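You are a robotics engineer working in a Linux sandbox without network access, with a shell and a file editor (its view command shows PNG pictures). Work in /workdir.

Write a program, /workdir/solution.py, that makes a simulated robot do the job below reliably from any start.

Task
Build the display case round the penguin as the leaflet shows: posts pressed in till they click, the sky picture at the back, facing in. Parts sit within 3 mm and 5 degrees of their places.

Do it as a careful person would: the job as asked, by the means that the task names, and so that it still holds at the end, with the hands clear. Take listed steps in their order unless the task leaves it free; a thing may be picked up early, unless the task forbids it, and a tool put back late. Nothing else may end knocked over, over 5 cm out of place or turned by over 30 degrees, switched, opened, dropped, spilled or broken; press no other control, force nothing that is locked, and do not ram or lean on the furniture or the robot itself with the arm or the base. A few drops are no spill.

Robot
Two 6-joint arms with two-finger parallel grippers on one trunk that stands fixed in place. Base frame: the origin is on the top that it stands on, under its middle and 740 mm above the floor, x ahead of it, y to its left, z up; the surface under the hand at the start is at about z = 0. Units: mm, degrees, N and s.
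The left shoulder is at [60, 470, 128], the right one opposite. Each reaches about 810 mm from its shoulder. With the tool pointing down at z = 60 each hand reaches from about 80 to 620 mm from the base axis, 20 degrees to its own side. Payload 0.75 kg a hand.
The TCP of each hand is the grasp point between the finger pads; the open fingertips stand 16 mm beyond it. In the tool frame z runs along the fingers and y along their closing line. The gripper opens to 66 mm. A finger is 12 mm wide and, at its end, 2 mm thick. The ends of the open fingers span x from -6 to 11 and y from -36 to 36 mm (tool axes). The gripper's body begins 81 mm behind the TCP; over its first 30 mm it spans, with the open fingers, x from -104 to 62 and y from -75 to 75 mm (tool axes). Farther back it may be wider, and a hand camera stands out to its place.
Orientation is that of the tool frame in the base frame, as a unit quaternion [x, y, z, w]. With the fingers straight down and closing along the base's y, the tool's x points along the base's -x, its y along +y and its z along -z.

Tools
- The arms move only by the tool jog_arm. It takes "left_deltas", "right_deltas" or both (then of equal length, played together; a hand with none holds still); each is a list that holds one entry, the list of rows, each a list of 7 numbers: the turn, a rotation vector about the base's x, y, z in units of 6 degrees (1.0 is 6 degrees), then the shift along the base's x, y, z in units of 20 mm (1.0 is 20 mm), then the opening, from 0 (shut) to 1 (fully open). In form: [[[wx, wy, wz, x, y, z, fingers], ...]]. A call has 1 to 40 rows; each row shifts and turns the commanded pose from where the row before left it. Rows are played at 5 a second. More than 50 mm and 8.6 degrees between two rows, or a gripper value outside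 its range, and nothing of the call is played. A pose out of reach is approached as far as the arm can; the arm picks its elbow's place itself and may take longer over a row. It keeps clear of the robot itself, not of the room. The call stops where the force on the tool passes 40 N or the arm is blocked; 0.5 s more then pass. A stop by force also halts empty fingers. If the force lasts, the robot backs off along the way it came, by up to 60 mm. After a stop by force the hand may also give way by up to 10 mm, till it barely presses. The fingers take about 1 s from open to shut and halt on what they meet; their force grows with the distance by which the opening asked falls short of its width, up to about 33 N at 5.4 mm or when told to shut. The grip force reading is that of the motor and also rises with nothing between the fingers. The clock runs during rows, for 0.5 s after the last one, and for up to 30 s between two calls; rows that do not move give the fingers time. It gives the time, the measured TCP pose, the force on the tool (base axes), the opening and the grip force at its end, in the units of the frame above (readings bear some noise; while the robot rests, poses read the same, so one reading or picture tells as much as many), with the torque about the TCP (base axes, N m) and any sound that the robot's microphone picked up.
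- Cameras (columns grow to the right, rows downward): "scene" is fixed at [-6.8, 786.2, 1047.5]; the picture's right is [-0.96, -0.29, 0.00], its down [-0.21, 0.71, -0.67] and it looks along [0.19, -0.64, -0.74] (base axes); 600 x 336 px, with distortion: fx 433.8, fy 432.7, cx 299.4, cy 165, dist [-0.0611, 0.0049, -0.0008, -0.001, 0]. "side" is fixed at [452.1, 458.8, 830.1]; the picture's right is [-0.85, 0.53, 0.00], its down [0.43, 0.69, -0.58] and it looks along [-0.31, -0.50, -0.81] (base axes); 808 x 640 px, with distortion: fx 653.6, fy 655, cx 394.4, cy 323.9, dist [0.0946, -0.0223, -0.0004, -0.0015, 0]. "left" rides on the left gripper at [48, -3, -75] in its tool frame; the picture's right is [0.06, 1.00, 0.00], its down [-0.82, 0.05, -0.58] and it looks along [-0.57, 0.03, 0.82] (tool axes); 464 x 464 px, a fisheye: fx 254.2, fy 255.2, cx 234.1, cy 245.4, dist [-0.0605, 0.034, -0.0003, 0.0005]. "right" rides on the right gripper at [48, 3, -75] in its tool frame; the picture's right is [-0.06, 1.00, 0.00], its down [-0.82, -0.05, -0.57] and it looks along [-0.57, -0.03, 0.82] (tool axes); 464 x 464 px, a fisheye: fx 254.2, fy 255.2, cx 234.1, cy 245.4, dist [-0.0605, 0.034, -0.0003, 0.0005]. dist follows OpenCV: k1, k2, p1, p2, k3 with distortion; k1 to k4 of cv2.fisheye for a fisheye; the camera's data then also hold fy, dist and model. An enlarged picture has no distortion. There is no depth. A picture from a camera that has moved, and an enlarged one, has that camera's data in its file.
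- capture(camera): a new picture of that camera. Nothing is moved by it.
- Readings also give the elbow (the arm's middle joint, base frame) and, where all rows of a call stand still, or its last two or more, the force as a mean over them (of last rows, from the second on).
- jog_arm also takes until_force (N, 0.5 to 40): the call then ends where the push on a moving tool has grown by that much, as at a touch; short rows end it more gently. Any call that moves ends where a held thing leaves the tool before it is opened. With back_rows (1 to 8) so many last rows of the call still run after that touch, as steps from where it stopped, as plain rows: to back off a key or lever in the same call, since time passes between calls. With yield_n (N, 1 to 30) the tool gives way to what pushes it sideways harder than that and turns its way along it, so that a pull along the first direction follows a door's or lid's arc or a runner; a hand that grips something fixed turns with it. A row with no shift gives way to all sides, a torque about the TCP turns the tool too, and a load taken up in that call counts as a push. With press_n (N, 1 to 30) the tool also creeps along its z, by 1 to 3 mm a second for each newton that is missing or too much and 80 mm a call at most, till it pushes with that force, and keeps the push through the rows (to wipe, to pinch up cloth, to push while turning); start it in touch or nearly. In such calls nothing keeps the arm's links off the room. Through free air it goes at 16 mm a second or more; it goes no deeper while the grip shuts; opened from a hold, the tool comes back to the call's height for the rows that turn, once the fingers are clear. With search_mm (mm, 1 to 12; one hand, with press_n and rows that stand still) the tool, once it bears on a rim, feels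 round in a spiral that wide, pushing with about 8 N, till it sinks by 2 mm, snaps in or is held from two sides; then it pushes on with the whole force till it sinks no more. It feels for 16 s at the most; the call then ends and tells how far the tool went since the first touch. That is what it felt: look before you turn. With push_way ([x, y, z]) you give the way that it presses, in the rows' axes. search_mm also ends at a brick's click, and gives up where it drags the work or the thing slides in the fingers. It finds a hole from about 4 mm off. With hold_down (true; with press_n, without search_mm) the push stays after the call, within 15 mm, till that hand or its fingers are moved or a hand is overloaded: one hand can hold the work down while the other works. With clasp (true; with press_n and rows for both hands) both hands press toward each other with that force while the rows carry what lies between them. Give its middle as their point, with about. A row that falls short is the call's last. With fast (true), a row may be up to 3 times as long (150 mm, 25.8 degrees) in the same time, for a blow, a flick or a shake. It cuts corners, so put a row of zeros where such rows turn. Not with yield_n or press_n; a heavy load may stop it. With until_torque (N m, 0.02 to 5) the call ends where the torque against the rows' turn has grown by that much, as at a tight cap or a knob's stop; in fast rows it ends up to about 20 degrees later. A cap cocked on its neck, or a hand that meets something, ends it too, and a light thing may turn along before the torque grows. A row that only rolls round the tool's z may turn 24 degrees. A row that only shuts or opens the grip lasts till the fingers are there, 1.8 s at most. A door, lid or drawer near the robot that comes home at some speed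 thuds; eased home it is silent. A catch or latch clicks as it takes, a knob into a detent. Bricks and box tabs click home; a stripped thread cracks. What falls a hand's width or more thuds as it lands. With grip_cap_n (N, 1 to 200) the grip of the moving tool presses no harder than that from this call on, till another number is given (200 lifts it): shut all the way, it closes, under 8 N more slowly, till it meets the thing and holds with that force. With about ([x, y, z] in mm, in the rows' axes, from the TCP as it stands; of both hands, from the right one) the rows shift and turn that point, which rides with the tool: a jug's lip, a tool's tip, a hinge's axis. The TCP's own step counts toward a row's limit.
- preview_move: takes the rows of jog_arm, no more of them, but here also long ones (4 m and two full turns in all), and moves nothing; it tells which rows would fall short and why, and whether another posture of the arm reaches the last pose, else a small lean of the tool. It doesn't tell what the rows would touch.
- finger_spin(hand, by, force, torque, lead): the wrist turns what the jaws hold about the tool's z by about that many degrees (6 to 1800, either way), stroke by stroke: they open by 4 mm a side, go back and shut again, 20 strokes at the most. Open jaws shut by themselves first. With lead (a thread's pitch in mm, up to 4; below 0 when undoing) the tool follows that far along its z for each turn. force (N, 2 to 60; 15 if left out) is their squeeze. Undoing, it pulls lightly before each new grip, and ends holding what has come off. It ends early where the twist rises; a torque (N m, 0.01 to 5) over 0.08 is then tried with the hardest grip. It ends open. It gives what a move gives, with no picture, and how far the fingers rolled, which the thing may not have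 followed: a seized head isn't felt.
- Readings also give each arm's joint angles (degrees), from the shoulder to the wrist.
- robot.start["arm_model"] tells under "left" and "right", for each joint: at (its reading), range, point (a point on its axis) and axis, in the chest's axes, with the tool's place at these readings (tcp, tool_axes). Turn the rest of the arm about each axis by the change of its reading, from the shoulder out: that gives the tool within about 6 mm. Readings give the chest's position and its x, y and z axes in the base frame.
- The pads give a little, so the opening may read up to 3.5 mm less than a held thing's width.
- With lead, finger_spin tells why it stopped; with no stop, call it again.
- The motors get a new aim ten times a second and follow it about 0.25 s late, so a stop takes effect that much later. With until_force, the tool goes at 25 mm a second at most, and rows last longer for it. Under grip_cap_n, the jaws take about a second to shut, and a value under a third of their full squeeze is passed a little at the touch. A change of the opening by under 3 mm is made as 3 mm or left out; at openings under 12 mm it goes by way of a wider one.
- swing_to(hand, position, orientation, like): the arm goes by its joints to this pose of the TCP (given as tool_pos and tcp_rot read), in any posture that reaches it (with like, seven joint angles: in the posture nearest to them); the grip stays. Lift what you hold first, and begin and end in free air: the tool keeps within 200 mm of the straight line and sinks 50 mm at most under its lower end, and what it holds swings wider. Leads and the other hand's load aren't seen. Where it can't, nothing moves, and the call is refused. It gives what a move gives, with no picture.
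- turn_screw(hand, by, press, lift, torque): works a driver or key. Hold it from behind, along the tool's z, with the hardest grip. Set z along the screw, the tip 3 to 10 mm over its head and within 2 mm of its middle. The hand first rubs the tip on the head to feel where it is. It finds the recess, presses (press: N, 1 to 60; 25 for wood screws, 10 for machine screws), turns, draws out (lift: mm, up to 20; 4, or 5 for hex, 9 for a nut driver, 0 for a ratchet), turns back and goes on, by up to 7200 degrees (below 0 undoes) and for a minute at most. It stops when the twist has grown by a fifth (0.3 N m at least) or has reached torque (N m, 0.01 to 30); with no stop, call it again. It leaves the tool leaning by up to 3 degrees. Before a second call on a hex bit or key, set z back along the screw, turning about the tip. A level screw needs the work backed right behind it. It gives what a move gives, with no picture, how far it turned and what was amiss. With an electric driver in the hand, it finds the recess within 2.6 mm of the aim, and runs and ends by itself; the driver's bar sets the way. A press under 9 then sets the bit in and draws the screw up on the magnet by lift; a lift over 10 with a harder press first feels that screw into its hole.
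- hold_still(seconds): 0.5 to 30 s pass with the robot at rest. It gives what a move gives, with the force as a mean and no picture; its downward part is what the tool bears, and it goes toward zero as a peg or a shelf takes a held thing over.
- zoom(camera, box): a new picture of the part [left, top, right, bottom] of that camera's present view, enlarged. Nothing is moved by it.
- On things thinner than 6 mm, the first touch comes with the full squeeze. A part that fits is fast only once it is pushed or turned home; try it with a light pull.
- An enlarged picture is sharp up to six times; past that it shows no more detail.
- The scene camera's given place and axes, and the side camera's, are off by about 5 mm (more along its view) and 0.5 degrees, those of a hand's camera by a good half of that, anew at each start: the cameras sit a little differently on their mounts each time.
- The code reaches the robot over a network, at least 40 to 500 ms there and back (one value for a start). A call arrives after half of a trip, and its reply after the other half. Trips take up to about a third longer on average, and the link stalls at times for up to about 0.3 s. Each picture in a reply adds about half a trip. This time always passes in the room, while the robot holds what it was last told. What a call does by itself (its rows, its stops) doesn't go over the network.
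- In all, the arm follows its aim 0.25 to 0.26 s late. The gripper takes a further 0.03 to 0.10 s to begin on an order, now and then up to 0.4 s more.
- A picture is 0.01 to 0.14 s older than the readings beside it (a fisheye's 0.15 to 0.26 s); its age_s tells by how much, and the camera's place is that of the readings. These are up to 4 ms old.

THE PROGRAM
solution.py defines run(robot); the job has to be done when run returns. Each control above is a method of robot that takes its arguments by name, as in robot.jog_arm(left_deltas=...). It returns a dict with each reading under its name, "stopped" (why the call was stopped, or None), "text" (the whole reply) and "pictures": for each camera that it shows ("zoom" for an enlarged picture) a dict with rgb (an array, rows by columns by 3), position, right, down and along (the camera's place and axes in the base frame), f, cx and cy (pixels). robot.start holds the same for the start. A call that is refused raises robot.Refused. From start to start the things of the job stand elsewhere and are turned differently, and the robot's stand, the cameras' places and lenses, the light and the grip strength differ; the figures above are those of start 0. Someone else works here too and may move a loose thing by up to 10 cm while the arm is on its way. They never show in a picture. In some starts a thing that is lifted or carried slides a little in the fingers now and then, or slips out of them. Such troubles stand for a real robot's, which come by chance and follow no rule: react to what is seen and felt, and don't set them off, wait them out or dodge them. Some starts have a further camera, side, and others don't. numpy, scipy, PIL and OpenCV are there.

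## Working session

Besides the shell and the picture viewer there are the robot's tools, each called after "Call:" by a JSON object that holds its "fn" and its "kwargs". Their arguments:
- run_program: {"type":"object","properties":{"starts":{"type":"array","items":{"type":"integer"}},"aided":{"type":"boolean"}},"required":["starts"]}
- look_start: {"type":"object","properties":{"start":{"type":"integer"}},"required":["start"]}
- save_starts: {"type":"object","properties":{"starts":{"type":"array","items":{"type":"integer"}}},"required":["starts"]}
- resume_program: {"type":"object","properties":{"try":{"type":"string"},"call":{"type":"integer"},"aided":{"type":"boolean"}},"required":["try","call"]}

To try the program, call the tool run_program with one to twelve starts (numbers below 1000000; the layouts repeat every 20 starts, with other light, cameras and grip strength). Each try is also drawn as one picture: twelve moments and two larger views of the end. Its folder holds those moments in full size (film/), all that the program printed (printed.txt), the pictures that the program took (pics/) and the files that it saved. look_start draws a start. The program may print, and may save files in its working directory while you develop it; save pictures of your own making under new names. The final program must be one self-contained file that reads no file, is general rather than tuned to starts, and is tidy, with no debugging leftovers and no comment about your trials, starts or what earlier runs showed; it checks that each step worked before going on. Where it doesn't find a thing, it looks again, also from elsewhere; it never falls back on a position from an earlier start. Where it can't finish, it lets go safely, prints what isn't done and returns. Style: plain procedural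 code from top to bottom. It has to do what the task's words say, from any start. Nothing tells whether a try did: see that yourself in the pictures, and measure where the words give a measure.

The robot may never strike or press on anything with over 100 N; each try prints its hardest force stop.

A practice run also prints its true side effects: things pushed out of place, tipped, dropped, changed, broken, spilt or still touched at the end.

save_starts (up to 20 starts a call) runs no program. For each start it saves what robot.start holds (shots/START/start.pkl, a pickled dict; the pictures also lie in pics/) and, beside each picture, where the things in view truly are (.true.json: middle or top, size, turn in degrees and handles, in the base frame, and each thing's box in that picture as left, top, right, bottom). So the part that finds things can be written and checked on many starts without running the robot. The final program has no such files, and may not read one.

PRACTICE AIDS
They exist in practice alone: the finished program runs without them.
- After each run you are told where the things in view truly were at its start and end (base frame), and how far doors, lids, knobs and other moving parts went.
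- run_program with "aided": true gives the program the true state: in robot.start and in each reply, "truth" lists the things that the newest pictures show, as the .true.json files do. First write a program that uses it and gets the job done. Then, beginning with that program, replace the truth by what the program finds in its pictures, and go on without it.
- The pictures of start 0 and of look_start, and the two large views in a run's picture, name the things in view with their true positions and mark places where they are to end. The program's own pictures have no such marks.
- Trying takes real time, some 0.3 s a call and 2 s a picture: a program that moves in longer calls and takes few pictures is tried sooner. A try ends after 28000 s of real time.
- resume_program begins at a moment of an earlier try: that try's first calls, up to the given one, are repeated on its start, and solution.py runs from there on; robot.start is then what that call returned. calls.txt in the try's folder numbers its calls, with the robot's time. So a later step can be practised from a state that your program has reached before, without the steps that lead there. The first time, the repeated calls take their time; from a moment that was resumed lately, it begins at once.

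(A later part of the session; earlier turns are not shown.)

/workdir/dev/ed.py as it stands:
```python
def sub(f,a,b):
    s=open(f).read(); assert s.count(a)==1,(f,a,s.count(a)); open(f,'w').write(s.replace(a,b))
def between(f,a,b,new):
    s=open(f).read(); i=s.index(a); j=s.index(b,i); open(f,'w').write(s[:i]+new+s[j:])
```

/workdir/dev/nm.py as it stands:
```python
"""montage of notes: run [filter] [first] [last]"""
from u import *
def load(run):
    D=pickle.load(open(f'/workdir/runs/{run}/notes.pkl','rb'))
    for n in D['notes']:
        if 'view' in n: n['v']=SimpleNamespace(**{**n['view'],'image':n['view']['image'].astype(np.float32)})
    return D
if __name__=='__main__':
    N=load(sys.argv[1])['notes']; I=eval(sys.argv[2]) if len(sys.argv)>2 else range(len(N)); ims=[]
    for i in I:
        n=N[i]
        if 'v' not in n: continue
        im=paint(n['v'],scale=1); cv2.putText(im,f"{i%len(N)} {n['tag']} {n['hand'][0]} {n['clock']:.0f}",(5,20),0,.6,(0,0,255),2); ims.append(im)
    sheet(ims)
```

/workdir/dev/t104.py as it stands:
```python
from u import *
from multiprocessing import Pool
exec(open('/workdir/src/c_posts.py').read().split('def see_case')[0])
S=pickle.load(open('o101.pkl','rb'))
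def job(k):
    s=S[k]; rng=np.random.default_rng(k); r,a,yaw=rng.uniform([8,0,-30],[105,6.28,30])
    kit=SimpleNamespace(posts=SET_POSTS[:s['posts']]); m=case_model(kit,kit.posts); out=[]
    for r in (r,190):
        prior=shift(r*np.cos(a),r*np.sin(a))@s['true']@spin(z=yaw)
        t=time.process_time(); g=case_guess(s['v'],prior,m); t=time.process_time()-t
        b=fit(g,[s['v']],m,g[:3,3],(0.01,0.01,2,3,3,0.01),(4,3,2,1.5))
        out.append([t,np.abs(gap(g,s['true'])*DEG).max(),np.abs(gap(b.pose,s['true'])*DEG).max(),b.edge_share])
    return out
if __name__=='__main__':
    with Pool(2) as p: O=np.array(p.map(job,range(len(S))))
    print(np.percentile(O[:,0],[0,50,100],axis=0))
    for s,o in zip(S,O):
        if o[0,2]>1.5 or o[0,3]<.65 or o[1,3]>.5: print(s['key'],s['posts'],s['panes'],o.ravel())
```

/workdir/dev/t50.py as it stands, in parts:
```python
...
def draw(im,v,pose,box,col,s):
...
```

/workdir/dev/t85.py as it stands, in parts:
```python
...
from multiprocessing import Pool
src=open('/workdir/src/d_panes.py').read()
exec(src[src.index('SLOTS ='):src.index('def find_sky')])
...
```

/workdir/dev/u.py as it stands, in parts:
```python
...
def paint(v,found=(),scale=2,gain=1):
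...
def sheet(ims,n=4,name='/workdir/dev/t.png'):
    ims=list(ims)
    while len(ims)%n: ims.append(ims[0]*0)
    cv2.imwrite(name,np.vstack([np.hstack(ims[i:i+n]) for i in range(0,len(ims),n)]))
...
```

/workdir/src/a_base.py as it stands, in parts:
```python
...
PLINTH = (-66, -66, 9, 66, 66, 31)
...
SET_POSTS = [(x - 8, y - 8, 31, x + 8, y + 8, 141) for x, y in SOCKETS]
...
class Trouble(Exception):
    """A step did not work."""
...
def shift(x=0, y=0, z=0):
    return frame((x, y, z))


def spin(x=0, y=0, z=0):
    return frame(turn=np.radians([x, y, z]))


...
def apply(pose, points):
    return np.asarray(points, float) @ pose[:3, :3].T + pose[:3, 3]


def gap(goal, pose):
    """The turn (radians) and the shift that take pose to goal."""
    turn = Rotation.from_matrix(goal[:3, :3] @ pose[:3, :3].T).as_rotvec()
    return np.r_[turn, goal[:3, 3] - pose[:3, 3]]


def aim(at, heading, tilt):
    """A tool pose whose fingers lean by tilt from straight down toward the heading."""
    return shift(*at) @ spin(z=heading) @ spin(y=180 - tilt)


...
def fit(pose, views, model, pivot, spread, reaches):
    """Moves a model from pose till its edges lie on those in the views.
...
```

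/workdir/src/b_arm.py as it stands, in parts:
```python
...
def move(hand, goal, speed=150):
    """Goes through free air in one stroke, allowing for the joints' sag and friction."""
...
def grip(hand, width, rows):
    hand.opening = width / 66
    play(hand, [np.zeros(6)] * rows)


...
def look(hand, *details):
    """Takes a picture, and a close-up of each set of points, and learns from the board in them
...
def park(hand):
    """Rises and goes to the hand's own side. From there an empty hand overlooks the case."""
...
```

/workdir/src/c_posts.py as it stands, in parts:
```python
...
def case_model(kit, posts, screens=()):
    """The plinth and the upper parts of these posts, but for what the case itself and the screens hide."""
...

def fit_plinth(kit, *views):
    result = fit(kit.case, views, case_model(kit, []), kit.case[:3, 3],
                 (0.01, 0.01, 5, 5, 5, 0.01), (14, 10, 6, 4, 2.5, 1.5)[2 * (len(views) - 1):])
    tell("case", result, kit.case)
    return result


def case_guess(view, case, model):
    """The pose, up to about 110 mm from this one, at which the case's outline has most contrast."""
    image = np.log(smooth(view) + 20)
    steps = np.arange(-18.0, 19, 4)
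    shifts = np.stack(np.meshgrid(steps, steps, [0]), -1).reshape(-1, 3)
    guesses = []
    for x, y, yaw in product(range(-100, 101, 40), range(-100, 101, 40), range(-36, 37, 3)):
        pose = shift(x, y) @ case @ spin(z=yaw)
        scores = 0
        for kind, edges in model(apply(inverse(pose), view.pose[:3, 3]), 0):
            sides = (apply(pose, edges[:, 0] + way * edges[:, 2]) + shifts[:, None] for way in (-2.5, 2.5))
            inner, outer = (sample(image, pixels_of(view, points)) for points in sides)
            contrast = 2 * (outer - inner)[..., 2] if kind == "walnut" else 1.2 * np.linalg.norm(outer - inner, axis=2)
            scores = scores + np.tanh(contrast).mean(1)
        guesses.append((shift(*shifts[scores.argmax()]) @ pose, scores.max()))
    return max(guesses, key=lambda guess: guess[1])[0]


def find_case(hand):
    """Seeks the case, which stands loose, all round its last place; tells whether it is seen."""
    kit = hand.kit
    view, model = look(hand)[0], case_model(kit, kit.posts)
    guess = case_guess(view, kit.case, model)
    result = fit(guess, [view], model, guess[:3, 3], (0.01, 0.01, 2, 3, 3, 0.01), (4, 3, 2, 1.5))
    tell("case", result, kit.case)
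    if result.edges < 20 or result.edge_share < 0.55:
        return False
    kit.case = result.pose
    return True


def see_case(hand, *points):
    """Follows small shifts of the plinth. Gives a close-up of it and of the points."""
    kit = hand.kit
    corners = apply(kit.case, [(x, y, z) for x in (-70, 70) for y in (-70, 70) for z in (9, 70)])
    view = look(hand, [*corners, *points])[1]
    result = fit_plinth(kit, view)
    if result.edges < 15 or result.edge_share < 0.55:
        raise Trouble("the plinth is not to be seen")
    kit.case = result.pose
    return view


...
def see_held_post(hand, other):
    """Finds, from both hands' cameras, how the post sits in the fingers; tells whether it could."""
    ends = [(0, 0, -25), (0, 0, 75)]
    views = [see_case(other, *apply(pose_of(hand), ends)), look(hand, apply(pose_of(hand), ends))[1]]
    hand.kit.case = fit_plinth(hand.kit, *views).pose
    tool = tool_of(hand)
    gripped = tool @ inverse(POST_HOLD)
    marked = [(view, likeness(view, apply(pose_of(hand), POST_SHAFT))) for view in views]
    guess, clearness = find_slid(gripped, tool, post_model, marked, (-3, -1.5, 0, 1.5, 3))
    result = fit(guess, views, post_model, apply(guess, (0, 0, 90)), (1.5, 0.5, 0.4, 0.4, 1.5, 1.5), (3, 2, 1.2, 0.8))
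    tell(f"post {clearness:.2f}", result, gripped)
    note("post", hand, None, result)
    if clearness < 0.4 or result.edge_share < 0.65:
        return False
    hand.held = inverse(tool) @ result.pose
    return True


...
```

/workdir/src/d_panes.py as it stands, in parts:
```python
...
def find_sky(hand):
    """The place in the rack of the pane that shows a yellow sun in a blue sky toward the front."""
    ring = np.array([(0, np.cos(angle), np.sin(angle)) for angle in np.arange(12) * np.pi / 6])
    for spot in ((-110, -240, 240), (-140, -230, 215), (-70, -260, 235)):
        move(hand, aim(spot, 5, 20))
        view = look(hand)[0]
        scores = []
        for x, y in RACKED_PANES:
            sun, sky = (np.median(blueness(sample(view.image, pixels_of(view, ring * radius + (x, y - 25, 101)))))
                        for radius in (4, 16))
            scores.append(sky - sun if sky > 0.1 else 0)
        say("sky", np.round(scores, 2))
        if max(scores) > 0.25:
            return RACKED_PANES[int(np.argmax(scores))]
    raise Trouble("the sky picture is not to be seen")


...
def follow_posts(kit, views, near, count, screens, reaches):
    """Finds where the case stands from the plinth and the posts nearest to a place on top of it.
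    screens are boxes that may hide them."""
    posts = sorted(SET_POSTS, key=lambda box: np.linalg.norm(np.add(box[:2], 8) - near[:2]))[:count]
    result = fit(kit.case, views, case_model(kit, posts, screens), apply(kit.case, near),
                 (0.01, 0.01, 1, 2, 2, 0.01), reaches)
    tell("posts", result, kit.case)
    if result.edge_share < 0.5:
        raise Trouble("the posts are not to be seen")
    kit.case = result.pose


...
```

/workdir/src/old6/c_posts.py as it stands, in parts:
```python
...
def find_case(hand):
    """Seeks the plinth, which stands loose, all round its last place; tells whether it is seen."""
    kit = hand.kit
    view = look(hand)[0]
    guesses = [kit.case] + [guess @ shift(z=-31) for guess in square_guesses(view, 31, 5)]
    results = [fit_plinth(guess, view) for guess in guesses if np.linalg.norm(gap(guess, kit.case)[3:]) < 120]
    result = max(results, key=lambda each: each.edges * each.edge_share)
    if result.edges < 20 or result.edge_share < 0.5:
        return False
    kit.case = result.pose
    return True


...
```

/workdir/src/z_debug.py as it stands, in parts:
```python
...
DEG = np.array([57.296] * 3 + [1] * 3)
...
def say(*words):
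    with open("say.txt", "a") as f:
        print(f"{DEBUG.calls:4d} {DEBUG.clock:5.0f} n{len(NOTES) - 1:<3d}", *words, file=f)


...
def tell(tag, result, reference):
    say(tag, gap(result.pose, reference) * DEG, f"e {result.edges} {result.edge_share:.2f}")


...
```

```bash
cd /workdir; python3 - <<'E'
import glob,re,numpy as np
V=[]
for f in glob.glob('runs/03[012]_*/say.txt')+glob.glob('runs/02[89]_*/say.txt'):
    for l in open(f):
        m=re.search(r' posts \[([^\]]*)\] e (\d+) ([\d.]+)',l)
        if m:
            v=np.array(m[1].split(),float); V.append((abs(v[2]),np.hypot(v[3],v[4]).round(2),float(m[3]),f[5:18],l.split()[2]))
A=np.array([v[:3] for v in V]); print(len(A),np.percentile(A,[0,0.2,1,50,99,99.8,100],axis=0).round(2))
for v in sorted(V,key=lambda v:-v[1])[:8]: print(*v)
for v in sorted(V,key=lambda v:v[2])[:8]: print(*v)
E
```

```text
1349 [[0.   0.   0.54]
 [0.   0.01 0.56]
 [0.   0.01 0.63]
 [0.12 0.25 0.8 ]
 [0.67 1.72 0.95]
 [0.91 2.31 0.98]
 [1.05 3.24 0.99]]
0.95 3.24 0.79 028_start217/ n81
0.66 2.68 0.66 028_start217/ n179
0.8 2.31 0.56 028_start217/ n101
1.0 2.31 0.6 028_start217/ n127
0.73 2.3 0.81 030_start222/ n142
0.23 2.24 0.71 029_start205/ n132
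0.6 2.19 0.58 028_start217/ n96
0.28 2.19 0.56 028_start217/ n132
0.26 1.24 0.54 028_start217/ n111
0.8 2.31 0.56 028_start217/ n101
0.28 2.19 0.56 028_start217/ n132
0.1 0.31 0.56 028_start217/ n137
0.41 0.59 0.56 028_start217/ n152
0.01 0.18 0.57 028_start217/ n157
0.46 1.54 0.58 028_start217/ n76
0.6 2.19 0.58 028_start217/ n96
```

```bash
cd /workdir; dev/sm 028 | grep '^217' | cut -c1-1500; grep -E ' (posts|case) |PANE|POST' runs/028_start217/say.txt | sed -n '20,60p' | cut -c1-120
```

```text
217: P P P P | backr <319  n77 peck> <329  n77 peck> <342  n77 peck> <344  n77 NOT IN> <379  n87 peck> <389  n87 peck> <400  n87 peck> <402  n87 NOT IN> <432  n97 peck> <447  n97 peck> <464  n102 NOT IN> <482  n111 RETRY the posts are not to be seen> | backr <536  n128 NOT IN> <572  n138 peck> <582  n138 peck> <590  n138 peck> <592  n138 NOT IN> <624  n148 peck> <632  n148 peck> <644  n148 peck> <646  n148 NOT IN> <673  n158 peck> <686  n158 peck> <696  n158 peck> <698  n158 NOT IN> <700  n158 RETRY a pane does not go into its grooves> | backr <742  n170 peck> <754  n170 peck> <762  n170 peck> <764  n170 NOT IN> <796  n180 peck> <803  n180 peck> <813  n180 peck> <815  n180 NOT IN> <855  n190 peck> <862  n190 peck> <872  n190 peck> <874  n190 NOT IN> <913  n200 peck> <921  n200 peck> <929  n200 peck> <931  n200 NOT IN> <933  n200 RETRY a pane does not go into its grooves> | backr <976  n212 peck> <1018  n217 TROUBLE a pane sticks in its grooves> <1037  n219 peck> <1042  n219 peck> <1058  n219 peck> <1064  n219 peck> <1069  n219 peck> 
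 173   190 n47  case [ 0.    0.    0.01 -0.02 -0.01 -0.  ] e 49 0.84
 198   219 n48  POST [52. 52.]
 218   243 n52  case [ 0.    0.   -0.39 -1.28  0.56 -0.  ] e 32 0.84
 222   246 n55  case [-0.    0.    0.    0.36 -0.04 -0.  ] e 34 0.89
 224   246 n57  case [ 0.    0.    0.01 -0.03  0.01 -0.  ] e 39 0.68
 235   256 n60  case [-0.    0.    0.    0.03  0.   -0.  ] e 30 0.79
 237   256 n62  case [-0.    0.    0.01  0.01 -0.   -0.  ] e 38 0.63
 266   294 n64  case [ 0.   -0.    0.58  0.14 -0.25 -0.  ] e 36 0.58
 266   294 n64  case [ 0.   -0.    0.08 -8.12 -9.7   0.  ] e 32 0.52
 266   294 n64  case [ -0.    -0.    -3.7    7.25 -11.27   0.  ] e 30 0.49
 266   294 n64  PANE back right [ 0.   0.  92.8]
 295   325 n71  posts [ 0.    0.   -1.05  1.36 -0.06  0.  ] e 142 0.72
 310   337 n76  posts [ 0.   -0.   -0.46  1.37 -0.7  -0.  ] e 111 0.58
 351   376 n81  posts [-0.    0.    0.95 -2.99  1.26  0.  ] e 151 0.79
 366   388 n86  posts [ 0.    0.   -0.49  1.29 -0.61  0.  ] e 142 0.75
 409   429 n91  posts [ 0.    0.   -0.06  0.17 -0.05  0.  ] e 145 0.74
 420   438 n96  posts [ 0.   -0.   -0.6   1.92 -1.05 -0.  ] e 109 0.58
 464   479 n101 posts [ 0.  -0.  -0.8  2.2 -0.7 -0. ] e 107 0.56
 471   484 n106 posts [ 0.    0.    0.27 -1.3   0.56  0.  ] e 115 0.58
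 482   492 n111 posts [ 0.    0.   -0.26  1.01 -0.72 -0.  ] e 103 0.54
 482   492 n111 RETRY the posts are not to be seen
 488   502 n112 case [ 0.    0.    1.38 -4.22  1.22  0.  ] e 37 0.60
 488   502 n112 case [  0.    -0.    -0.36  -2.59 -10.79  -0.  ] e 26 0.43
 488   502 n112 case [ 0.   -0.   -4.03 10.56 -8.83  0.  ] e 29 0.47
 488   502 n112 PANE back right [ 0.   0.  92.8]
 497   511 n117 posts [-0.    0.    0.03  0.3   0.55  0.  ] e 147 0.73
 507   518 n122 posts [-0.    0.   -0.39  0.96 -0.3   0.  ] e 145 0.76
 536   544 n127 posts [-0.    0.   -1.    2.25 -0.51  0.  ] e 117 0.60
 543   549 n132 posts [ 0.   -0.   -0.28  1.67 -1.41 -0.  ] e 113 0.56
 549   552 n137 posts [ 0.    0.   -0.1   0.3  -0.09  0.  ] e 113 0.56
 599   601 n142 posts [ 0.    0.    0.04 -0.09 -0.01  0.  ] e 135 0.67
 610   609 n147 posts [ 0.    0.   -0.02 -0.15  0.27  0.  ] e 121 0.63
 653   649 n152 posts [ 0.    0.   -0.41  0.12 -0.58  0.  ] e 113 0.56
 660   654 n157 posts [ 0.   -0.   -0.01  0.14 -0.12 -0.  ] e 109 0.57
 706   705 n159 case [ 0.   -0.    1.63 -5.06  1.87  0.  ] e 38 0.61
 706   705 n159 case [  0.    -0.    -0.63  -3.14 -10.04  -0.  ] e 29 0.48
 706   705 n159 case [  0.    -0.    -4.37  -0.94 -11.02  -0.  ] e 29 0.47
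 706   705 n159 PANE back right [ 0.   0.  92.8]
 715   713 n164 posts [ 0.    0.   -0.05  0.48  0.4   0.  ] e 157 0.83
 725   720 n169 posts [ 0.    0.   -0.7   1.79 -0.73  0.  ] e 126 0.67
 771   763 n174 posts [ 0.    0.   -0.22  0.76 -0.45 -0.  ] e 131 0.69
```

```bash
cd /workdir/src; PYTHONPATH=../dev python3 - <<'E'
from ed import *
sub('c_posts.py','guesses.append((shift(*shifts[scores.argmax()]) @ pose, scores.max()))','guesses.append((shift(*shifts[scores.argmax()]) @ pose, scores.max() - 0.001 * np.hypot(x, y)))')
sub('c_posts.py','''    if result.edges < 20 or result.edge_share < 0.55:
        return False
    kit.case = result.pose
    return True''','''    if result.edges < 20 or result.edge_share < 0.5:
        return False
    kit.case = result.pose
    return True''')
sub('d_panes.py','''    if result.edge_share < 0.5:
        raise Trouble("the posts''','''    if result.edge_share < 0.57:
        raise Trouble("the posts''')
E
cat > x12.py <<'E'


RNG = np.random.default_rng()
PLAN = dict(count=0, when={int(RNG.integers(2, 10)): 1, })
PLAN["when"][int(RNG.choice([k for k in range(5, 10) if k not in PLAN["when"]]))] = 1
plain_persist = persist


def shove(kit):
    left, right = kit.hands
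    for each in kit.hands:
        park(each)
    first = kit.case[1, 3] > -15
    hand = left if first else right
    far = RNG.uniform(12, 55) if first else RNG.uniform(10, -kit.case[1, 3] + 15)
    x = RNG.uniform(-8, 8)
    grip(hand, 10, 3)
    pose = kit.case @ aim((x, 100 * hand.side, 30), -90 * hand.side, 50)
    move(hand, shift(0, 20 * hand.side, 150) @ pose)
    look(hand)
    move(hand, shift(0, 0, 60) @ pose, 80)
    look(hand)
    move(hand, pose, 60)
    say("   !! INJECT shove", hand.name, round(far), round(x))
    move(hand, shift(0, -(20 + far) * hand.side, 0) @ pose, 30)
    move(hand, pose, 60)
    move(hand, shift(0, 0, 100) @ pose, 100)
    park(hand)


def persist(kit, step, *arguments):
    if step in (fit_post, fit_pane, fit_the_lid):
        PLAN["count"] += 1
        if PLAN["count"] in PLAN["when"]:
            with suppress(Trouble):
                shove(kit)
    return plain_persist(kit, step, *arguments)
E
./mk x12.py; cd ../dev; OMP_NUM_THREADS=1 python3 t104.py | head -3
```

```text
unused []
long lines [1021, 1443]
[[0.77 0.44 0.08 0.57]
 [2.72 1.66 0.49 0.88]
 [2.9  4.02 3.94 1.  ]]
```

Call:
{"fn": "run_program", "kwargs": {"starts": [328,317,319,332]}}

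```text
start 328: the program ran to its end; ended at 630 s after 509 calls; force stops 0; side effects: none; picture: runs/034_start328/film.png
truly, at the start (base frame, mm): sky pane middle [370.0, -165.0, 68.0], turned -90.0 degrees; clear pane middle [310.0, -165.0, 68.0], turned -90.0 degrees; clear pane middle [250.0, -165.0, 68.0], turned -90.0 degrees; clear pane middle [190.0, -165.0, 68.0], turned -90.0 degrees; case lid middle [228.0, 353.0, 22.0], turned 89.0 degrees; grooved corner post middle [355.0, 340.0, 75.0], turned -90.0 degrees; grooved corner post middle [355.0, 285.0, 75.0], turned -90.0 degrees; grooved corner post middle [355.0, 230.0, 75.0], turned -90.0 degrees; grooved corner post middle [355.0, 175.0, 75.0], turned -90.0 degrees; penguin plinth middle [275.0, 50.0, 54.0], turned -90.0 degrees; blue work board middle [295.0, 50.0, 16.0], turned -90.0 degrees; display case leaflet middle [576.0, 70.0, 133.0], turned -89.0 degrees; clay doughnut middle [240.0, 630.0, 9.0], turned 90.0 degrees
truly, at the end (base frame, mm): sky pane middle [372.0, -164.0, 68.0], turned -90.0 degrees; clear pane middle [310.0, -165.0, 68.0], turned -90.0 degrees; clear pane middle [250.0, -165.0, 68.0], turned -90.0 degrees; clear pane middle [190.0, -165.0, 68.0], turned -90.0 degrees; case lid middle [228.0, 353.0, 22.0], turned 89.0 degrees; grooved corner post middle [326.0, -17.0, 83.0], turned -90.0 degrees; grooved corner post middle [222.0, -17.0, 83.0], turned -90.0 degrees; grooved corner post middle [222.0, 87.0, 83.0], turned -90.0 degrees; grooved corner post middle [326.0, 87.0, 83.0], turned -89.0 degrees; penguin plinth middle [274.0, 35.0, 54.0], turned -90.0 degrees; blue work board middle [295.0, 50.0, 16.0], turned -90.0 degrees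; display case leaflet middle [576.0, 70.0, 133.0], turned -89.0 degrees; clay doughnut middle [240.0, 630.0, 9.0], turned 90.0 degrees
Stopped, since the posts are not to be seen. Not done: sky pane, left pane, right pane, front pane, lid.

start 317: the program ran to its end; ended at 888 s after 761 calls; force stops 0; side effects: none; picture: runs/034_start317/film.png
truly, at the start (base frame, mm): sky pane middle [420.0, -215.0, 68.0], turned -90.0 degrees; clear pane middle [360.0, -215.0, 68.0], turned -90.0 degrees; clear pane middle [300.0, -215.0, 68.0], turned -90.0 degrees; clear pane middle [240.0, -215.0, 68.0], turned -90.0 degrees; case lid middle [189.0, 229.0, 21.0], turned -105.0 degrees; grooved corner post middle [405.0, 290.0, 75.0], turned -90.0 degrees; grooved corner post middle [405.0, 235.0, 75.0], turned -90.0 degrees; grooved corner post middle [405.0, 180.0, 75.0], turned -90.0 degrees; grooved corner post middle [405.0, 125.0, 75.0], turned -90.0 degrees; penguin plinth middle [325.0, 0.0, 54.0], turned -90.0 degrees; blue work board middle [345.0, 0.0, 16.0], turned -90.0 degrees; display case leaflet middle [618.0, -52.0, 133.0], turned -92.0 degrees
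truly, at the end (base frame, mm): sky pane middle [378.0, 2.0, 86.0], turned -94.0 degrees; clear pane middle [324.0, -47.0, 86.0], turned 177.0 degrees; clear pane middle [275.0, 8.0, 86.0], turned -93.0 degrees; clear pane middle [330.0, 57.0, 86.0], turned -3.0 degrees; case lid middle [327.0, 5.0, 154.0], turned -93.0 degrees; grooved corner post middle [375.0, -49.0, 83.0], turned -93.0 degrees; grooved corner post middle [272.0, -43.0, 83.0], turned -93.0 degrees; grooved corner post middle [278.0, 61.0, 83.0], turned -93.0 degrees; grooved corner post middle [381.0, 55.0, 83.0], turned -93.0 degrees; penguin plinth middle [326.0, 6.0, 54.0], turned -93.0 degrees; blue work board middle [345.0, 0.0, 16.0], turned -90.0 degrees; display case leaflet middle [618.0, -52.0, 133.0], turned -92.0 degrees; clay doughnut middle [290.0, 580.0, 9.0], turned 90.0 degrees
The display case is built.

start 319: the program ran to its end; ended at 1062 s after 759 calls; force stops 1, the hardest at 47 N; side effects: none; picture: runs/034_start319/film.png
truly, at the start (base frame, mm): sky pane middle [420.0, -165.0, 68.0], turned -90.0 degrees; clear pane middle [360.0, -165.0, 68.0], turned -90.0 degrees; clear pane middle [300.0, -165.0, 68.0], turned -90.0 degrees; clear pane middle [240.0, -165.0, 68.0], turned -90.0 degrees; case lid middle [287.0, 348.0, 22.0], turned 12.0 degrees; grooved corner post middle [405.0, 340.0, 75.0], turned -90.0 degrees; grooved corner post middle [405.0, 285.0, 75.0], turned -90.0 degrees; grooved corner post middle [405.0, 230.0, 75.0], turned -90.0 degrees; grooved corner post middle [405.0, 175.0, 75.0], turned -90.0 degrees; penguin plinth middle [325.0, 50.0, 54.0], turned -90.0 degrees; blue work board middle [345.0, 50.0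, 16.0], turned -90.0 degrees; display case leaflet middle [641.0, 57.0, 133.0], turned -89.0 degrees; clay doughnut middle [290.0, 630.0, 9.0], turned 90.0 degrees
truly, at the end (base frame, mm): sky pane middle [375.0, 12.0, 86.0], turned -94.0 degrees; clear pane middle [320.0, -37.0, 86.0], turned 176.0 degrees; clear pane middle [271.0, 19.0, 86.0], turned -94.0 degrees; clear pane middle [326.0, 67.0, 86.0], turned -4.0 degrees; case lid middle [323.0, 15.0, 154.0], turned -4.0 degrees; grooved corner post middle [371.0, -39.0, 83.0], turned -93.0 degrees; grooved corner post middle [267.0, -33.0, 83.0], turned -93.0 degrees; grooved corner post middle [274.0, 71.0, 83.0], turned -93.0 degrees; grooved corner post middle [378.0, 64.0, 83.0], turned -93.0 degrees; penguin plinth middle [323.0, 16.0, 54.0], turned -94.0 degrees; blue work board middle [345.0, 50.0, 16.0], turned -90.0 degrees; display case leaflet middle [641.0, 57.0, 133.0], turned -89.0 degrees; clay doughnut middle [290.0, 630.0, 9.0], turned 90.0 degrees
truly, parts that move: pink mailer right inner wall turns from 90 (shut) to 0 (open) degrees: 0 at the start, 0 to 0 on the way, 0 at the end; pink mailer right lid wing turns from 90 (shut) to 0 (open) degrees: 0 at the start, 0 to 0 on the way, 0 at the end
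The display case is built.

start 332: the program ran to its end; ended at 903 s after 769 calls; force stops 0; side effects: none; picture: runs/034_start332/film.png
truly, at the start (base frame, mm): sky pane middle [370.0, -265.0, 68.0], turned -90.0 degrees; clear pane middle [310.0, -265.0, 68.0], turned -90.0 degrees; clear pane middle [250.0, -265.0, 68.0], turned -90.0 degrees; clear pane middle [190.0, -265.0, 68.0], turned -90.0 degrees; case lid middle [229.0, 256.0, 22.0], turned -1.0 degrees; grooved corner post middle [355.0, 240.0, 75.0], turned -90.0 degrees; grooved corner post middle [355.0, 185.0, 75.0], turned -90.0 degrees; grooved corner post middle [355.0, 130.0, 75.0], turned -90.0 degrees; grooved corner post middle [355.0, 75.0, 75.0], turned -90.0 degrees; penguin plinth middle [275.0, -50.0, 54.0], turned -90.0 degrees; blue work board middle [295.0, -50.0, 16.0], turned -90.0 degrees; display case leaflet middle [582.0, -56.0, 133.0], turned -89.0 degrees
truly, at the end (base frame, mm): sky pane middle [327.0, -48.0, 86.0], turned -89.0 degrees; clear pane middle [276.0, -101.0, 86.0], turned -179.0 degrees; clear pane middle [224.0, -50.0, 86.0], turned -89.0 degrees; clear pane middle [274.0, 3.0, 86.0], turned -179.0 degrees; case lid middle [276.0, -49.0, 154.0], turned 1.0 degrees; grooved corner post middle [328.0, -100.0, 83.0], turned -88.0 degrees; grooved corner post middle [224.0, -101.0, 83.0], turned -89.0 degrees; grooved corner post middle [222.0, 3.0, 83.0], turned -89.0 degrees; grooved corner post middle [326.0, 4.0, 83.0], turned -89.0 degrees; penguin plinth middle [275.0, -49.0, 54.0], turned -89.0 degrees; blue work board middle [295.0, -50.0, 16.0], turned -90.0 degrees; display case leaflet middle [582.0, -56.0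, 133.0], turned -89.0 degrees; clay doughnut middle [240.0, 530.0, 9.0], turned 90.0 degrees
truly, parts that move: pink mailer right lid wing turns from 90 (shut) to 0 (open) degrees: 0 at the start, 0 to 0 on the way, 0 at the end
The display case is built.
```

```bash
cd /workdir; dev/sm 034; grep -E ' (posts|case) |PANE|POST|!!|RETRY|TROUBLE' runs/034_start328/say.txt | sed -n '/shove/,$p' | cut -c1-120 | head -40; grep -B3 -A3 'force' runs/034_start319/say.txt | cut -c1-150
```

```text
317: P P P P | backr | leftl | rightr <547  n127 !! INJECT shove left 30 7> | frontr <583  n134 RETRY the posts are not to be seen> | frontr <664  n155 !! INJECT shove right 35 -5> | LID <701  n161 RETRY the posts are not to be seen> | LID     [-0.04 0.01 0.06 0.48 -0.27 -0.17]
319: P P P P <284  n66 !! INJECT shove left 43 7> | backr <319  n73 RETRY the posts are not to be seen> | backr | leftl <492  n115 !! right None stopped in row 3 (right hand): the force on the tool passed its limit at 47 N (the readings are from after the stop); the commanded pose is now the measured one> | rightr | frontr h0.113 | LID <734  n167 peck>     [-0.03 -0.03 0.04 0.63 -0.63 -0.12]
328: P P P P <291  n66 !! INJECT shove left 22 2> | backr <321  n68 LOST 0> <324  n69 LOST 108> <327  n70 LOST 108> <329  n71 RETRY the right hand's camera does not see the board> | backr <366  n83 peck> <375  n83 peck> <388  n83 peck> <397  n83 peck> <407  n83 peck> <409  n83 NOT IN> <433  n92 RETRY the posts are not to be seen> | backr <448  n98 RETRY the posts are not to be seen> | backr <473  n109 TROUBLE the posts are not to be seen> 
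332: P P P P | backr <300  n66 LOST 0> <377  n87 !! INJECT shove left 44 -3> | leftr <412  n94 RETRY the posts are not to be seen> | leftr | rightr | frontr <671  n155 !! INJECT shove right 44 5> | LID <708  n161 RETRY the posts are not to be seen> | LID     [-0.09 -0.01 0.02 0.21 -0.41 -0.1 ]
 291   358 n66     !! INJECT shove left 22 2
 297   373 n66  PANE back right [ 0.   0.  98.2]
 329   417 n71  RETRY the right hand's camera does not see the board
 334   425 n72  case [  0.    -0.     4.3    2.55 -13.75   0.  ] e 120 0.77
 334   425 n72  PANE back right [ 0.   0.  95.5]
 343   437 n77  posts [-0.   -0.   -1.51 -2.99  4.25 -0.  ] e 117 0.63
 343   437 n77  posts [ 0.   -0.   -0.09  0.27 -0.13 -0.  ] e 79 0.60
 357   449 n82  posts [ 0.   -0.    0.09 -0.17  0.12 -0.  ] e 119 0.64
 357   449 n82  posts [-0.    0.   -0.42  1.25 -0.7   0.  ] e 99 0.64
 416   511 n87  posts [ 0.   -0.    0.44 -1.3   0.6   0.  ] e 117 0.64
 416   511 n87  posts [-0.    0.   -0.44  1.24 -0.68  0.  ] e 94 0.61
 433   527 n92  posts [ 0.   -0.    0.44 -1.25  0.67  0.  ] e 120 0.65
 433   527 n92  posts [-0.   -0.    0.16 -0.45  0.24 -0.  ] e 82 0.54
 433   527 n92  RETRY the posts are not to be seen
 439   538 n93  case [-0.   -0.    1.46  2.95 -4.33 -0.  ] e 120 0.77
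 439   538 n93  PANE back right [ 0.   0.  95.5]
 448   549 n98  posts [-0.   -0.   -1.49 -2.91  4.4   0.  ] e 115 0.62
 448   549 n98  posts [-0.    0.   -0.08  0.25 -0.15  0.  ] e 75 0.56
 448   549 n98  RETRY the posts are not to be seen
 454   560 n99  case [-0.   -0.    1.53  2.94 -4.16 -0.  ] e 116 0.75
 454   560 n99  PANE back right [ 0.   0.  95.5]
 463   572 n104 posts [-0.   -0.   -1.55 -2.94  4.17  0.  ] e 116 0.62
 463   572 n104 posts [-0.    0.   -0.15  0.39 -0.19  0.  ] e 78 0.59
 473   580 n109 posts [-0.   -0.    0.16 -0.4   0.21 -0.  ] e 116 0.63
 473   580 n109 posts [-0.   -0.   -0.06  0.11 -0.01 -0.  ] e 80 0.52
 473   580 n109 TROUBLE the posts are not to be seen
 472   664 n111   glide  l -0.0 -0.3 0.2 | 0.8 0.3 2.2 F -0.8 0.7 7.8 7.0
 473   666 n111   seated l -0.1 -0.3 -0.0 | 1.0 0.3 0.1 F 1.0 -3.4 4.5 w 1.8
 480   675 n113 home 0.223
 492   698 n115    !! right None stopped in row 3 (right hand): the force on the tool passed its limit at 47 N (the readings are from after the stop);
 493   700 n115 PANE right right [ 0.   0.  90.1]
 503   716 n117   glide  r -0.7 0.3 0.2 | -5.7 -16.1 30.0 F -0.9 -0.7 0.2 0
 504   717 n117   glide  r -0.9 0.6 0.1 | -4.2 -12.9 23.1 F -3.7 -3.0 0.3 0
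```

```bash
cd /workdir/dev; cat > t105.py <<'E'
from t50 import *
N=load('034_start328')['notes']
true=shift(-1,-15)
ims=[]
for i,j in ((72,73),(76,78),(77,78),(75,78),(68,68),(93,94)):
    n=N[i]; s=2 if n['v'].image.shape[0]<500 else 1
    im=paint(n['v'],scale=s,gain=1.2)
    for pose,col in ((N[j]['case'],(0,0,255)),(true,(0,255,0))):
        for b in [PLINTH]+SET_POSTS: draw(im,n['v'],pose,b,col,s)
    im=cv2.resize(im,(660,660)); cv2.putText(im,f"{i} {n['hand']}",(5,20),0,.6,(0,0,255),2); ims.append(im)
    print(i,n['hand'],n['v'].image.shape,{k:v for k,v in n.get('result',{}).items() if k!='pose'})
sheet(ims,3)
E
python3 t105.py
```

```text
72 left (464, 464, 3) {'edges': np.int64(365), 'edge_share': np.float64(0.8449074074074074), 'lines': np.int64(835), 'line_share': np.float64(0.8341658341658341)}
76 left (464, 464, 3) {'edges': np.int64(304), 'edge_share': np.float64(0.8397790055248618), 'lines': np.int64(724), 'line_share': np.float64(0.851764705882353)}
77 left (464, 464, 3) {'edges': np.int64(304), 'edge_share': np.float64(0.8397790055248618), 'lines': np.int64(724), 'line_share': np.float64(0.851764705882353)}
75 right (464, 464, 3) {'edges': np.int64(153), 'edge_share': np.float64(0.6455696202531646), 'lines': np.int64(763), 'line_share': np.float64(0.7730496453900709)}
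68 right (464, 464, 3) {'edges': np.int64(309), 'edge_share': np.float64(0.8306451612903226), 'lines': np.int64(596), 'line_share': np.float64(0.8790560471976401)}
93 left (464, 464, 3) {'edges': np.int64(369), 'edge_share': np.float64(0.8541666666666666), 'lines': np.int64(846), 'line_share': np.float64(0.8511066398390342)}
```

View /workdir/dev/t.png

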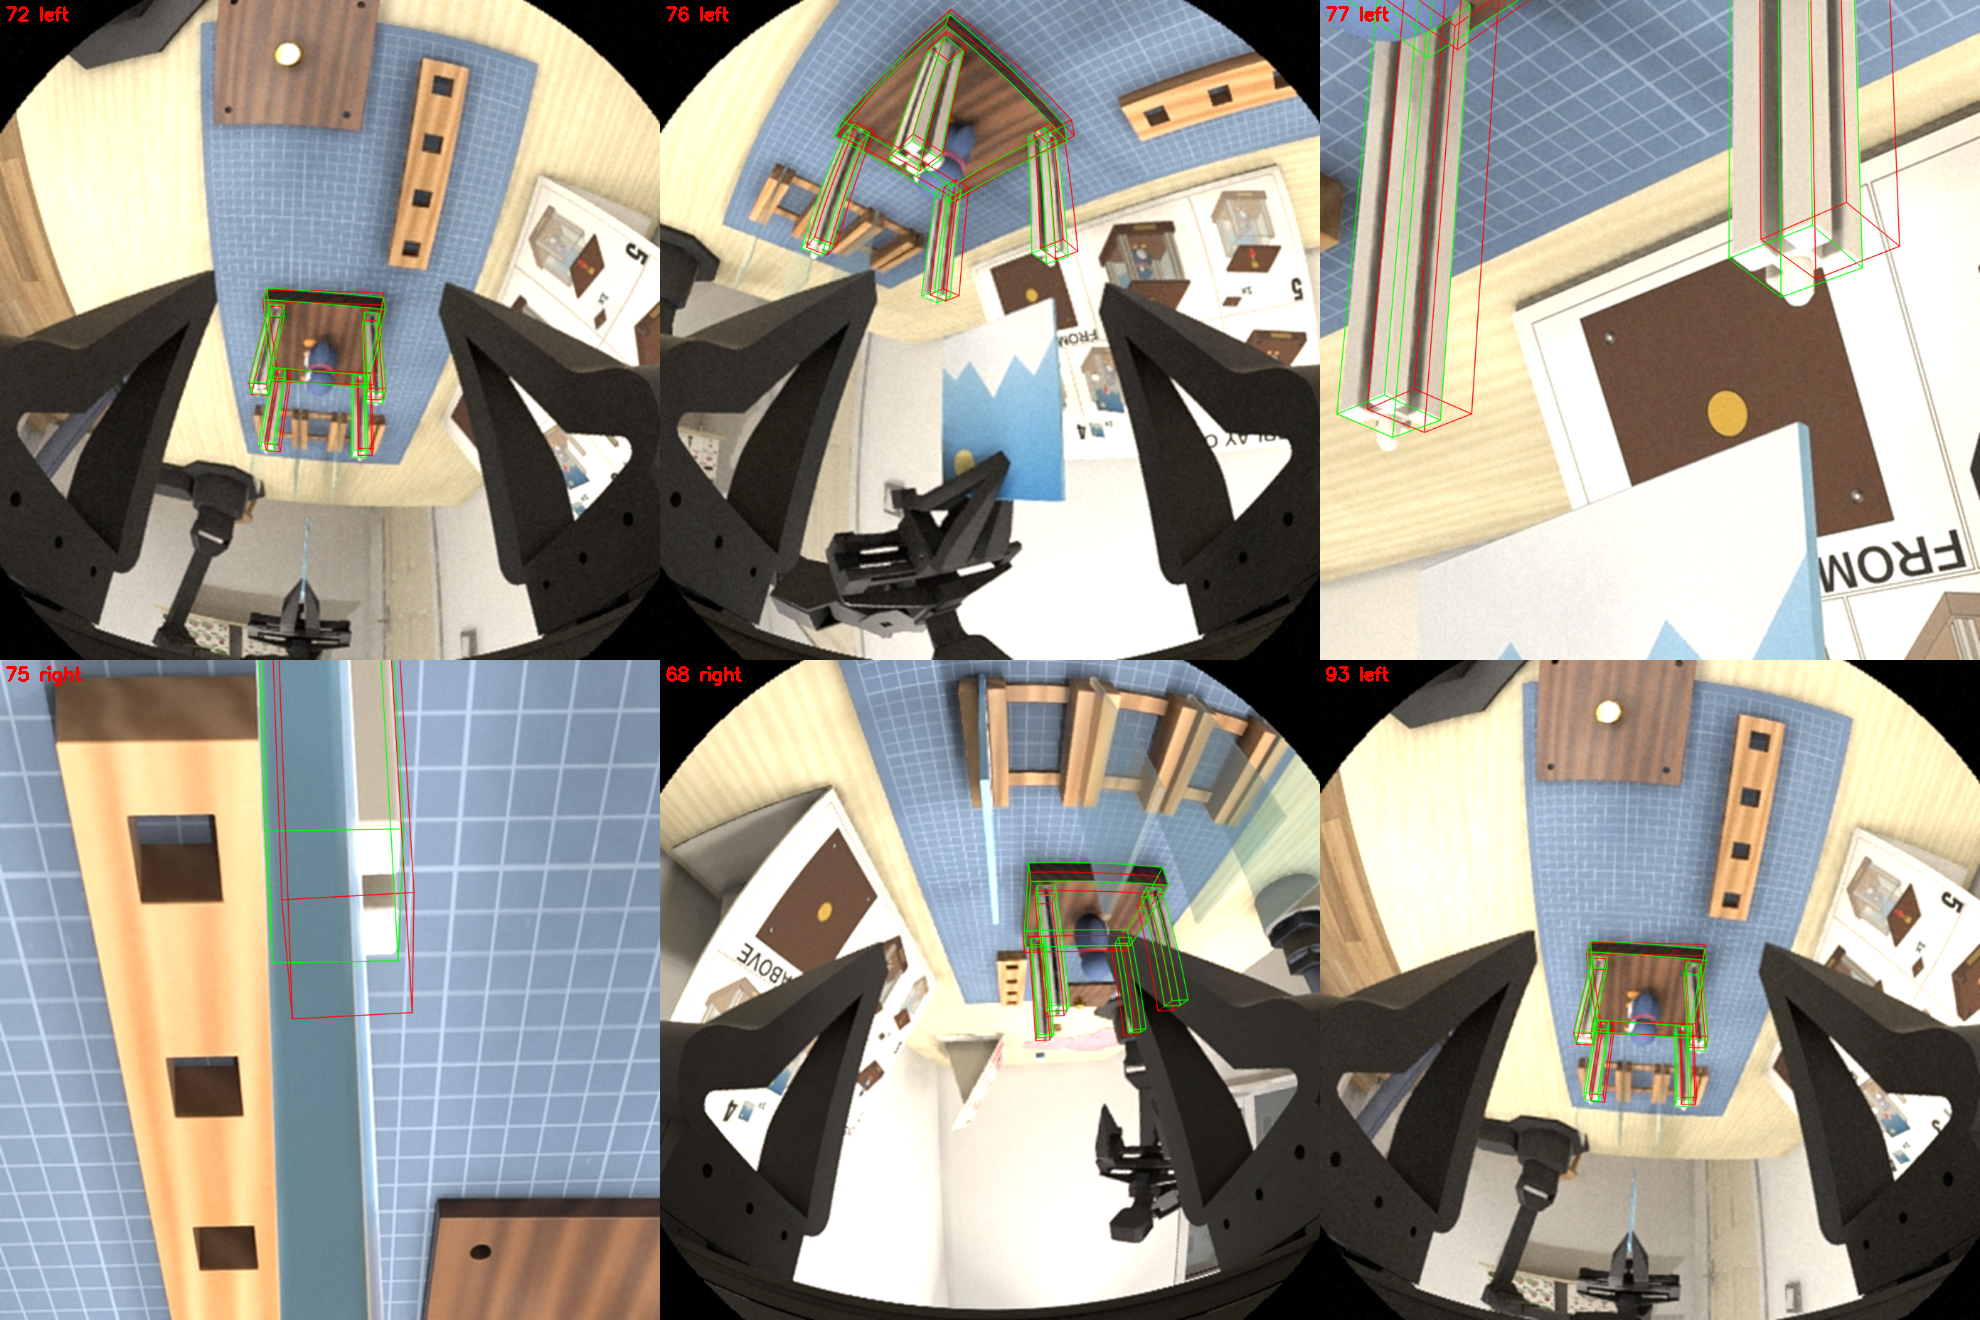

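```bash
cd /workdir/dev; cat > t106.py <<'E'
from nm import *
from multiprocessing import Pool
exec(open('/workdir/src/c_posts.py').read().split('def see_case')[0])
S=pickle.load(open('o101.pkl','rb'))
N=load('034_start328')['notes']
for i in (72,93,99): S.append(dict(key=('034_328',i),v=N[i]['v'],posts=4,panes=0,true=shift(-1,-15)))
for r,L in (('034_start317',(135,162)),('034_start319',(74,)),('034_start332',(95,162))):
    N=load(r)['notes']
    for i in L: S.append(dict(key=(r,i),v=N[i]['v'],posts=4,panes=1,true=N[i+9]['case']))
for s in S:
    if s['key'][1]>60 and s['key'][1]<70 and s['posts']==3: s['posts']=4
S=[s for s in S if s['posts']]
def job(k):
    s=S[k]; rng=np.random.default_rng(k); r,a,yaw=rng.uniform([8,0,-30],[80,6.28,30])
    kit=SimpleNamespace(posts=SET_POSTS[:s['posts']]); m=case_model(kit,kit.posts); out=[]
    prior=shift(r*np.cos(a),r*np.sin(a))@s['true']@spin(z=yaw)
    g=case_guess(s['v'],prior,m)
    a=fit(g,[s['v']],m,g[:3,3],(0.01,0.01,2,3,3,0.01),(4,3,2,1.5))
    p=fit(g,[s['v']],case_model(kit,[]),g[:3,3],(0.01,0.01,5,5,5,0.01),(8,6,4,2.5,1.5))
    b=fit(p.pose,[s['v']],m,g[:3,3],(0.01,0.01,2,3,3,0.01),(3,2,1.5))
    return [[np.abs(gap(x,s['true'])*DEG).max(),sh] for x,sh in ((g,1),(a.pose,a.edge_share),(p.pose,p.edge_share),(b.pose,b.edge_share))]
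if __name__=='__main__':
    with Pool(2) as p: O=np.array(p.map(job,range(len(S))))
    print(np.percentile(O.reshape(len(O),-1),[0,50,90,100],axis=0))
    for s,o in zip(S,O):
        if o[1:,0].max()>2 or o[2,1]<.6: print(s['key'],s['posts'],s['panes'],o.ravel())
E
OMP_NUM_THREADS=1 python3 t106.py
```

```text
[[0.44 1.   0.09 0.57 0.03 0.68 0.08 0.59]
 [1.72 1.   0.69 0.86 0.44 0.91 0.65 0.87]
 [2.81 1.   3.08 0.91 1.01 0.94 1.29 0.9 ]
 [4.8  1.   4.77 0.96 2.09 0.94 1.89 0.96]]
('032_start311', 143) 4 1 [2.64 1.   3.08 0.61 0.34 0.81 0.46 0.59]
('033_start317', 137) 4 1 [2.44 1.   3.32 0.66 0.25 0.81 0.77 0.61]
('033_start318', 77) 4 0 [2.51 1.   4.23 0.75 0.23 0.94 0.34 0.88]
('033_start319', 136) 4 1 [4.8  1.   4.77 0.6  0.26 0.84 0.69 0.71]
('033_start321', 71) 4 0 [2.49 1.   4.48 0.8  0.74 0.94 0.83 0.88]
('033_start327', 138) 4 1 [2.52 1.   2.85 0.61 0.97 0.82 1.45 0.73]
('033_start328', 106) 4 1 [4.27 1.   4.07 0.68 1.45 0.94 1.33 0.7 ]
('033_start328', 143) 4 1 [2.14 1.   1.46 0.69 2.09 0.94 1.4  0.68]
('033_start328', 170) 4 1 [1.1  1.   1.88 0.68 2.03 0.91 1.89 0.67]
('034_328', 72) 4 0 [3.2  1.   3.75 0.81 0.4  0.94 0.23 0.89]
('034_start332', 162) 4 1 [4.12 1.   3.15 0.61 0.27 0.88 0.23 0.72]
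```

```bash
cd /workdir/src; PYTHONPATH=../dev python3 - <<'E'
from ed import *
between('c_posts.py','def fit_plinth(kit','def case_guess','''def fit_plinth(kit, guess, views, farthest):
    """Fits the plinth's outline, which is sought up to farthest mm from guess."""
    result = fit(guess, views, case_model(kit, []), guess[:3, 3], (0.01, 0.01, 5, 5, 5, 0.01),
                 [reach for reach in (14, 10, 6, 4, 2.5, 1.5) if reach <= farthest])
    tell("case", result, kit.case)
    return result


''')
between('c_posts.py','    view, model = look(hand)[0], case_model','    if result.edges < 20','''    view = look(hand)[0]
    result = fit_plinth(kit, case_guess(view, kit.case, case_model(kit, kit.posts)), [view], 10)
''')
sub('c_posts.py','''    if result.edges < 20 or result.edge_share < 0.5:
        return False
    kit.case''','''    if result.edges < 15 or result.edge_share < 0.55:
        return False
    kit.case''')
sub('c_posts.py','fit_plinth(kit, view)','fit_plinth(kit, kit.case, [view], 14)')
sub('c_posts.py','fit_plinth(hand.kit, *views)','fit_plinth(hand.kit, hand.kit.case, views, 6)')
between('d_panes.py','    result = fit(kit.case, views, case_model','    tell("posts"','''    results = [fit(guess, views, case_model(kit, posts, screens), apply(guess, near), (0.01, 0.01, 1, 2, 2, 0.01), reaches)
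               for guess in (kit.case, fit_plinth(kit, kit.case, views, 3 * reaches[0]).pose)]
    result = max(results, key=lambda each: each.edges)
''')
E
cd ../dev; sed -i 's/(8,6,4,2.5,1.5))/(10,6,4,2.5,1.5))/' t106.py;  OMP_NUM_THREADS=1 python3 t106.py | head -4; grep -n 'def follow_posts' -A14 ../src/d_panes.py
```

```text
[[0.44 1.   0.09 0.57 0.03 0.68 0.08 0.59]
 [1.72 1.   0.69 0.86 0.44 0.91 0.65 0.87]
 [2.81 1.   3.08 0.91 1.01 0.94 1.29 0.9 ]
 [4.8  1.   4.77 0.96 2.09 0.94 1.89 0.96]]
73:def follow_posts(kit, views, near, count, screens, reaches):
74-    """Finds where the case stands from the plinth and the posts nearest to a place on top of it.
75-    screens are boxes that may hide them."""
76-    posts = sorted(SET_POSTS, key=lambda box: np.linalg.norm(np.add(box[:2], 8) - near[:2]))[:count]
77-    results = [fit(guess, views, case_model(kit, posts, screens), apply(guess, near), (0.01, 0.01, 1, 2, 2, 0.01), reaches)
78-               for guess in (kit.case, fit_plinth(kit, kit.case, views, 3 * reaches[0]).pose)]
79-    result = max(results, key=lambda each: each.edges)
80-    tell("posts", result, kit.case)
81-    if result.edge_share < 0.57:
82-        raise Trouble("the posts are not to be seen")
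83-    kit.case = result.pose
84-
85-
86-def pane_model(placing, kind):
87-    """The outline of a pane that has this pose in the case's frame, but for what the fingers hide."""
```

```bash
cd /workdir/src; PYTHONPATH=../dev python3 - <<'E'
from ed import *
between('d_panes.py','    results = [fit(guess, views, case_model','    tell("posts"','''    model, spread = case_model(kit, posts, screens), (0.01, 0.01, 1, 2, 2, 0.01)
    results = [fit(guess, views, model, apply(guess, near), spread, reaches)
               for guess in (kit.case, fit_plinth(kit, kit.case, views, 3 * reaches[0]).pose)]
    result = max(results, key=lambda each: each.edges)
''')
sub('x12.py','first = kit.case[1, 3] > -15','first = kit.case[1, 3] > -15 or PLAN["count"] < 8')
sub('x12.py','far = RNG.uniform(12, 55) if first','far = RNG.uniform(12, max(14, 60 + kit.case[1, 3])) if first')
E
./mk x12.py; sed -n '1021p;1443p' ../solution.py
```

```text
unused []
long lines [1022, 1444]
    result = fit(best.pose, [*own, close], model, tool[:3, 3], (0.25, 1.5, 0.25, 1.5, 0.3, 1.5), (0.8, 0.6))
    e = -gap(goal @ shift(*point), pose_of(hand) @ shift(*point)) * DEG
```

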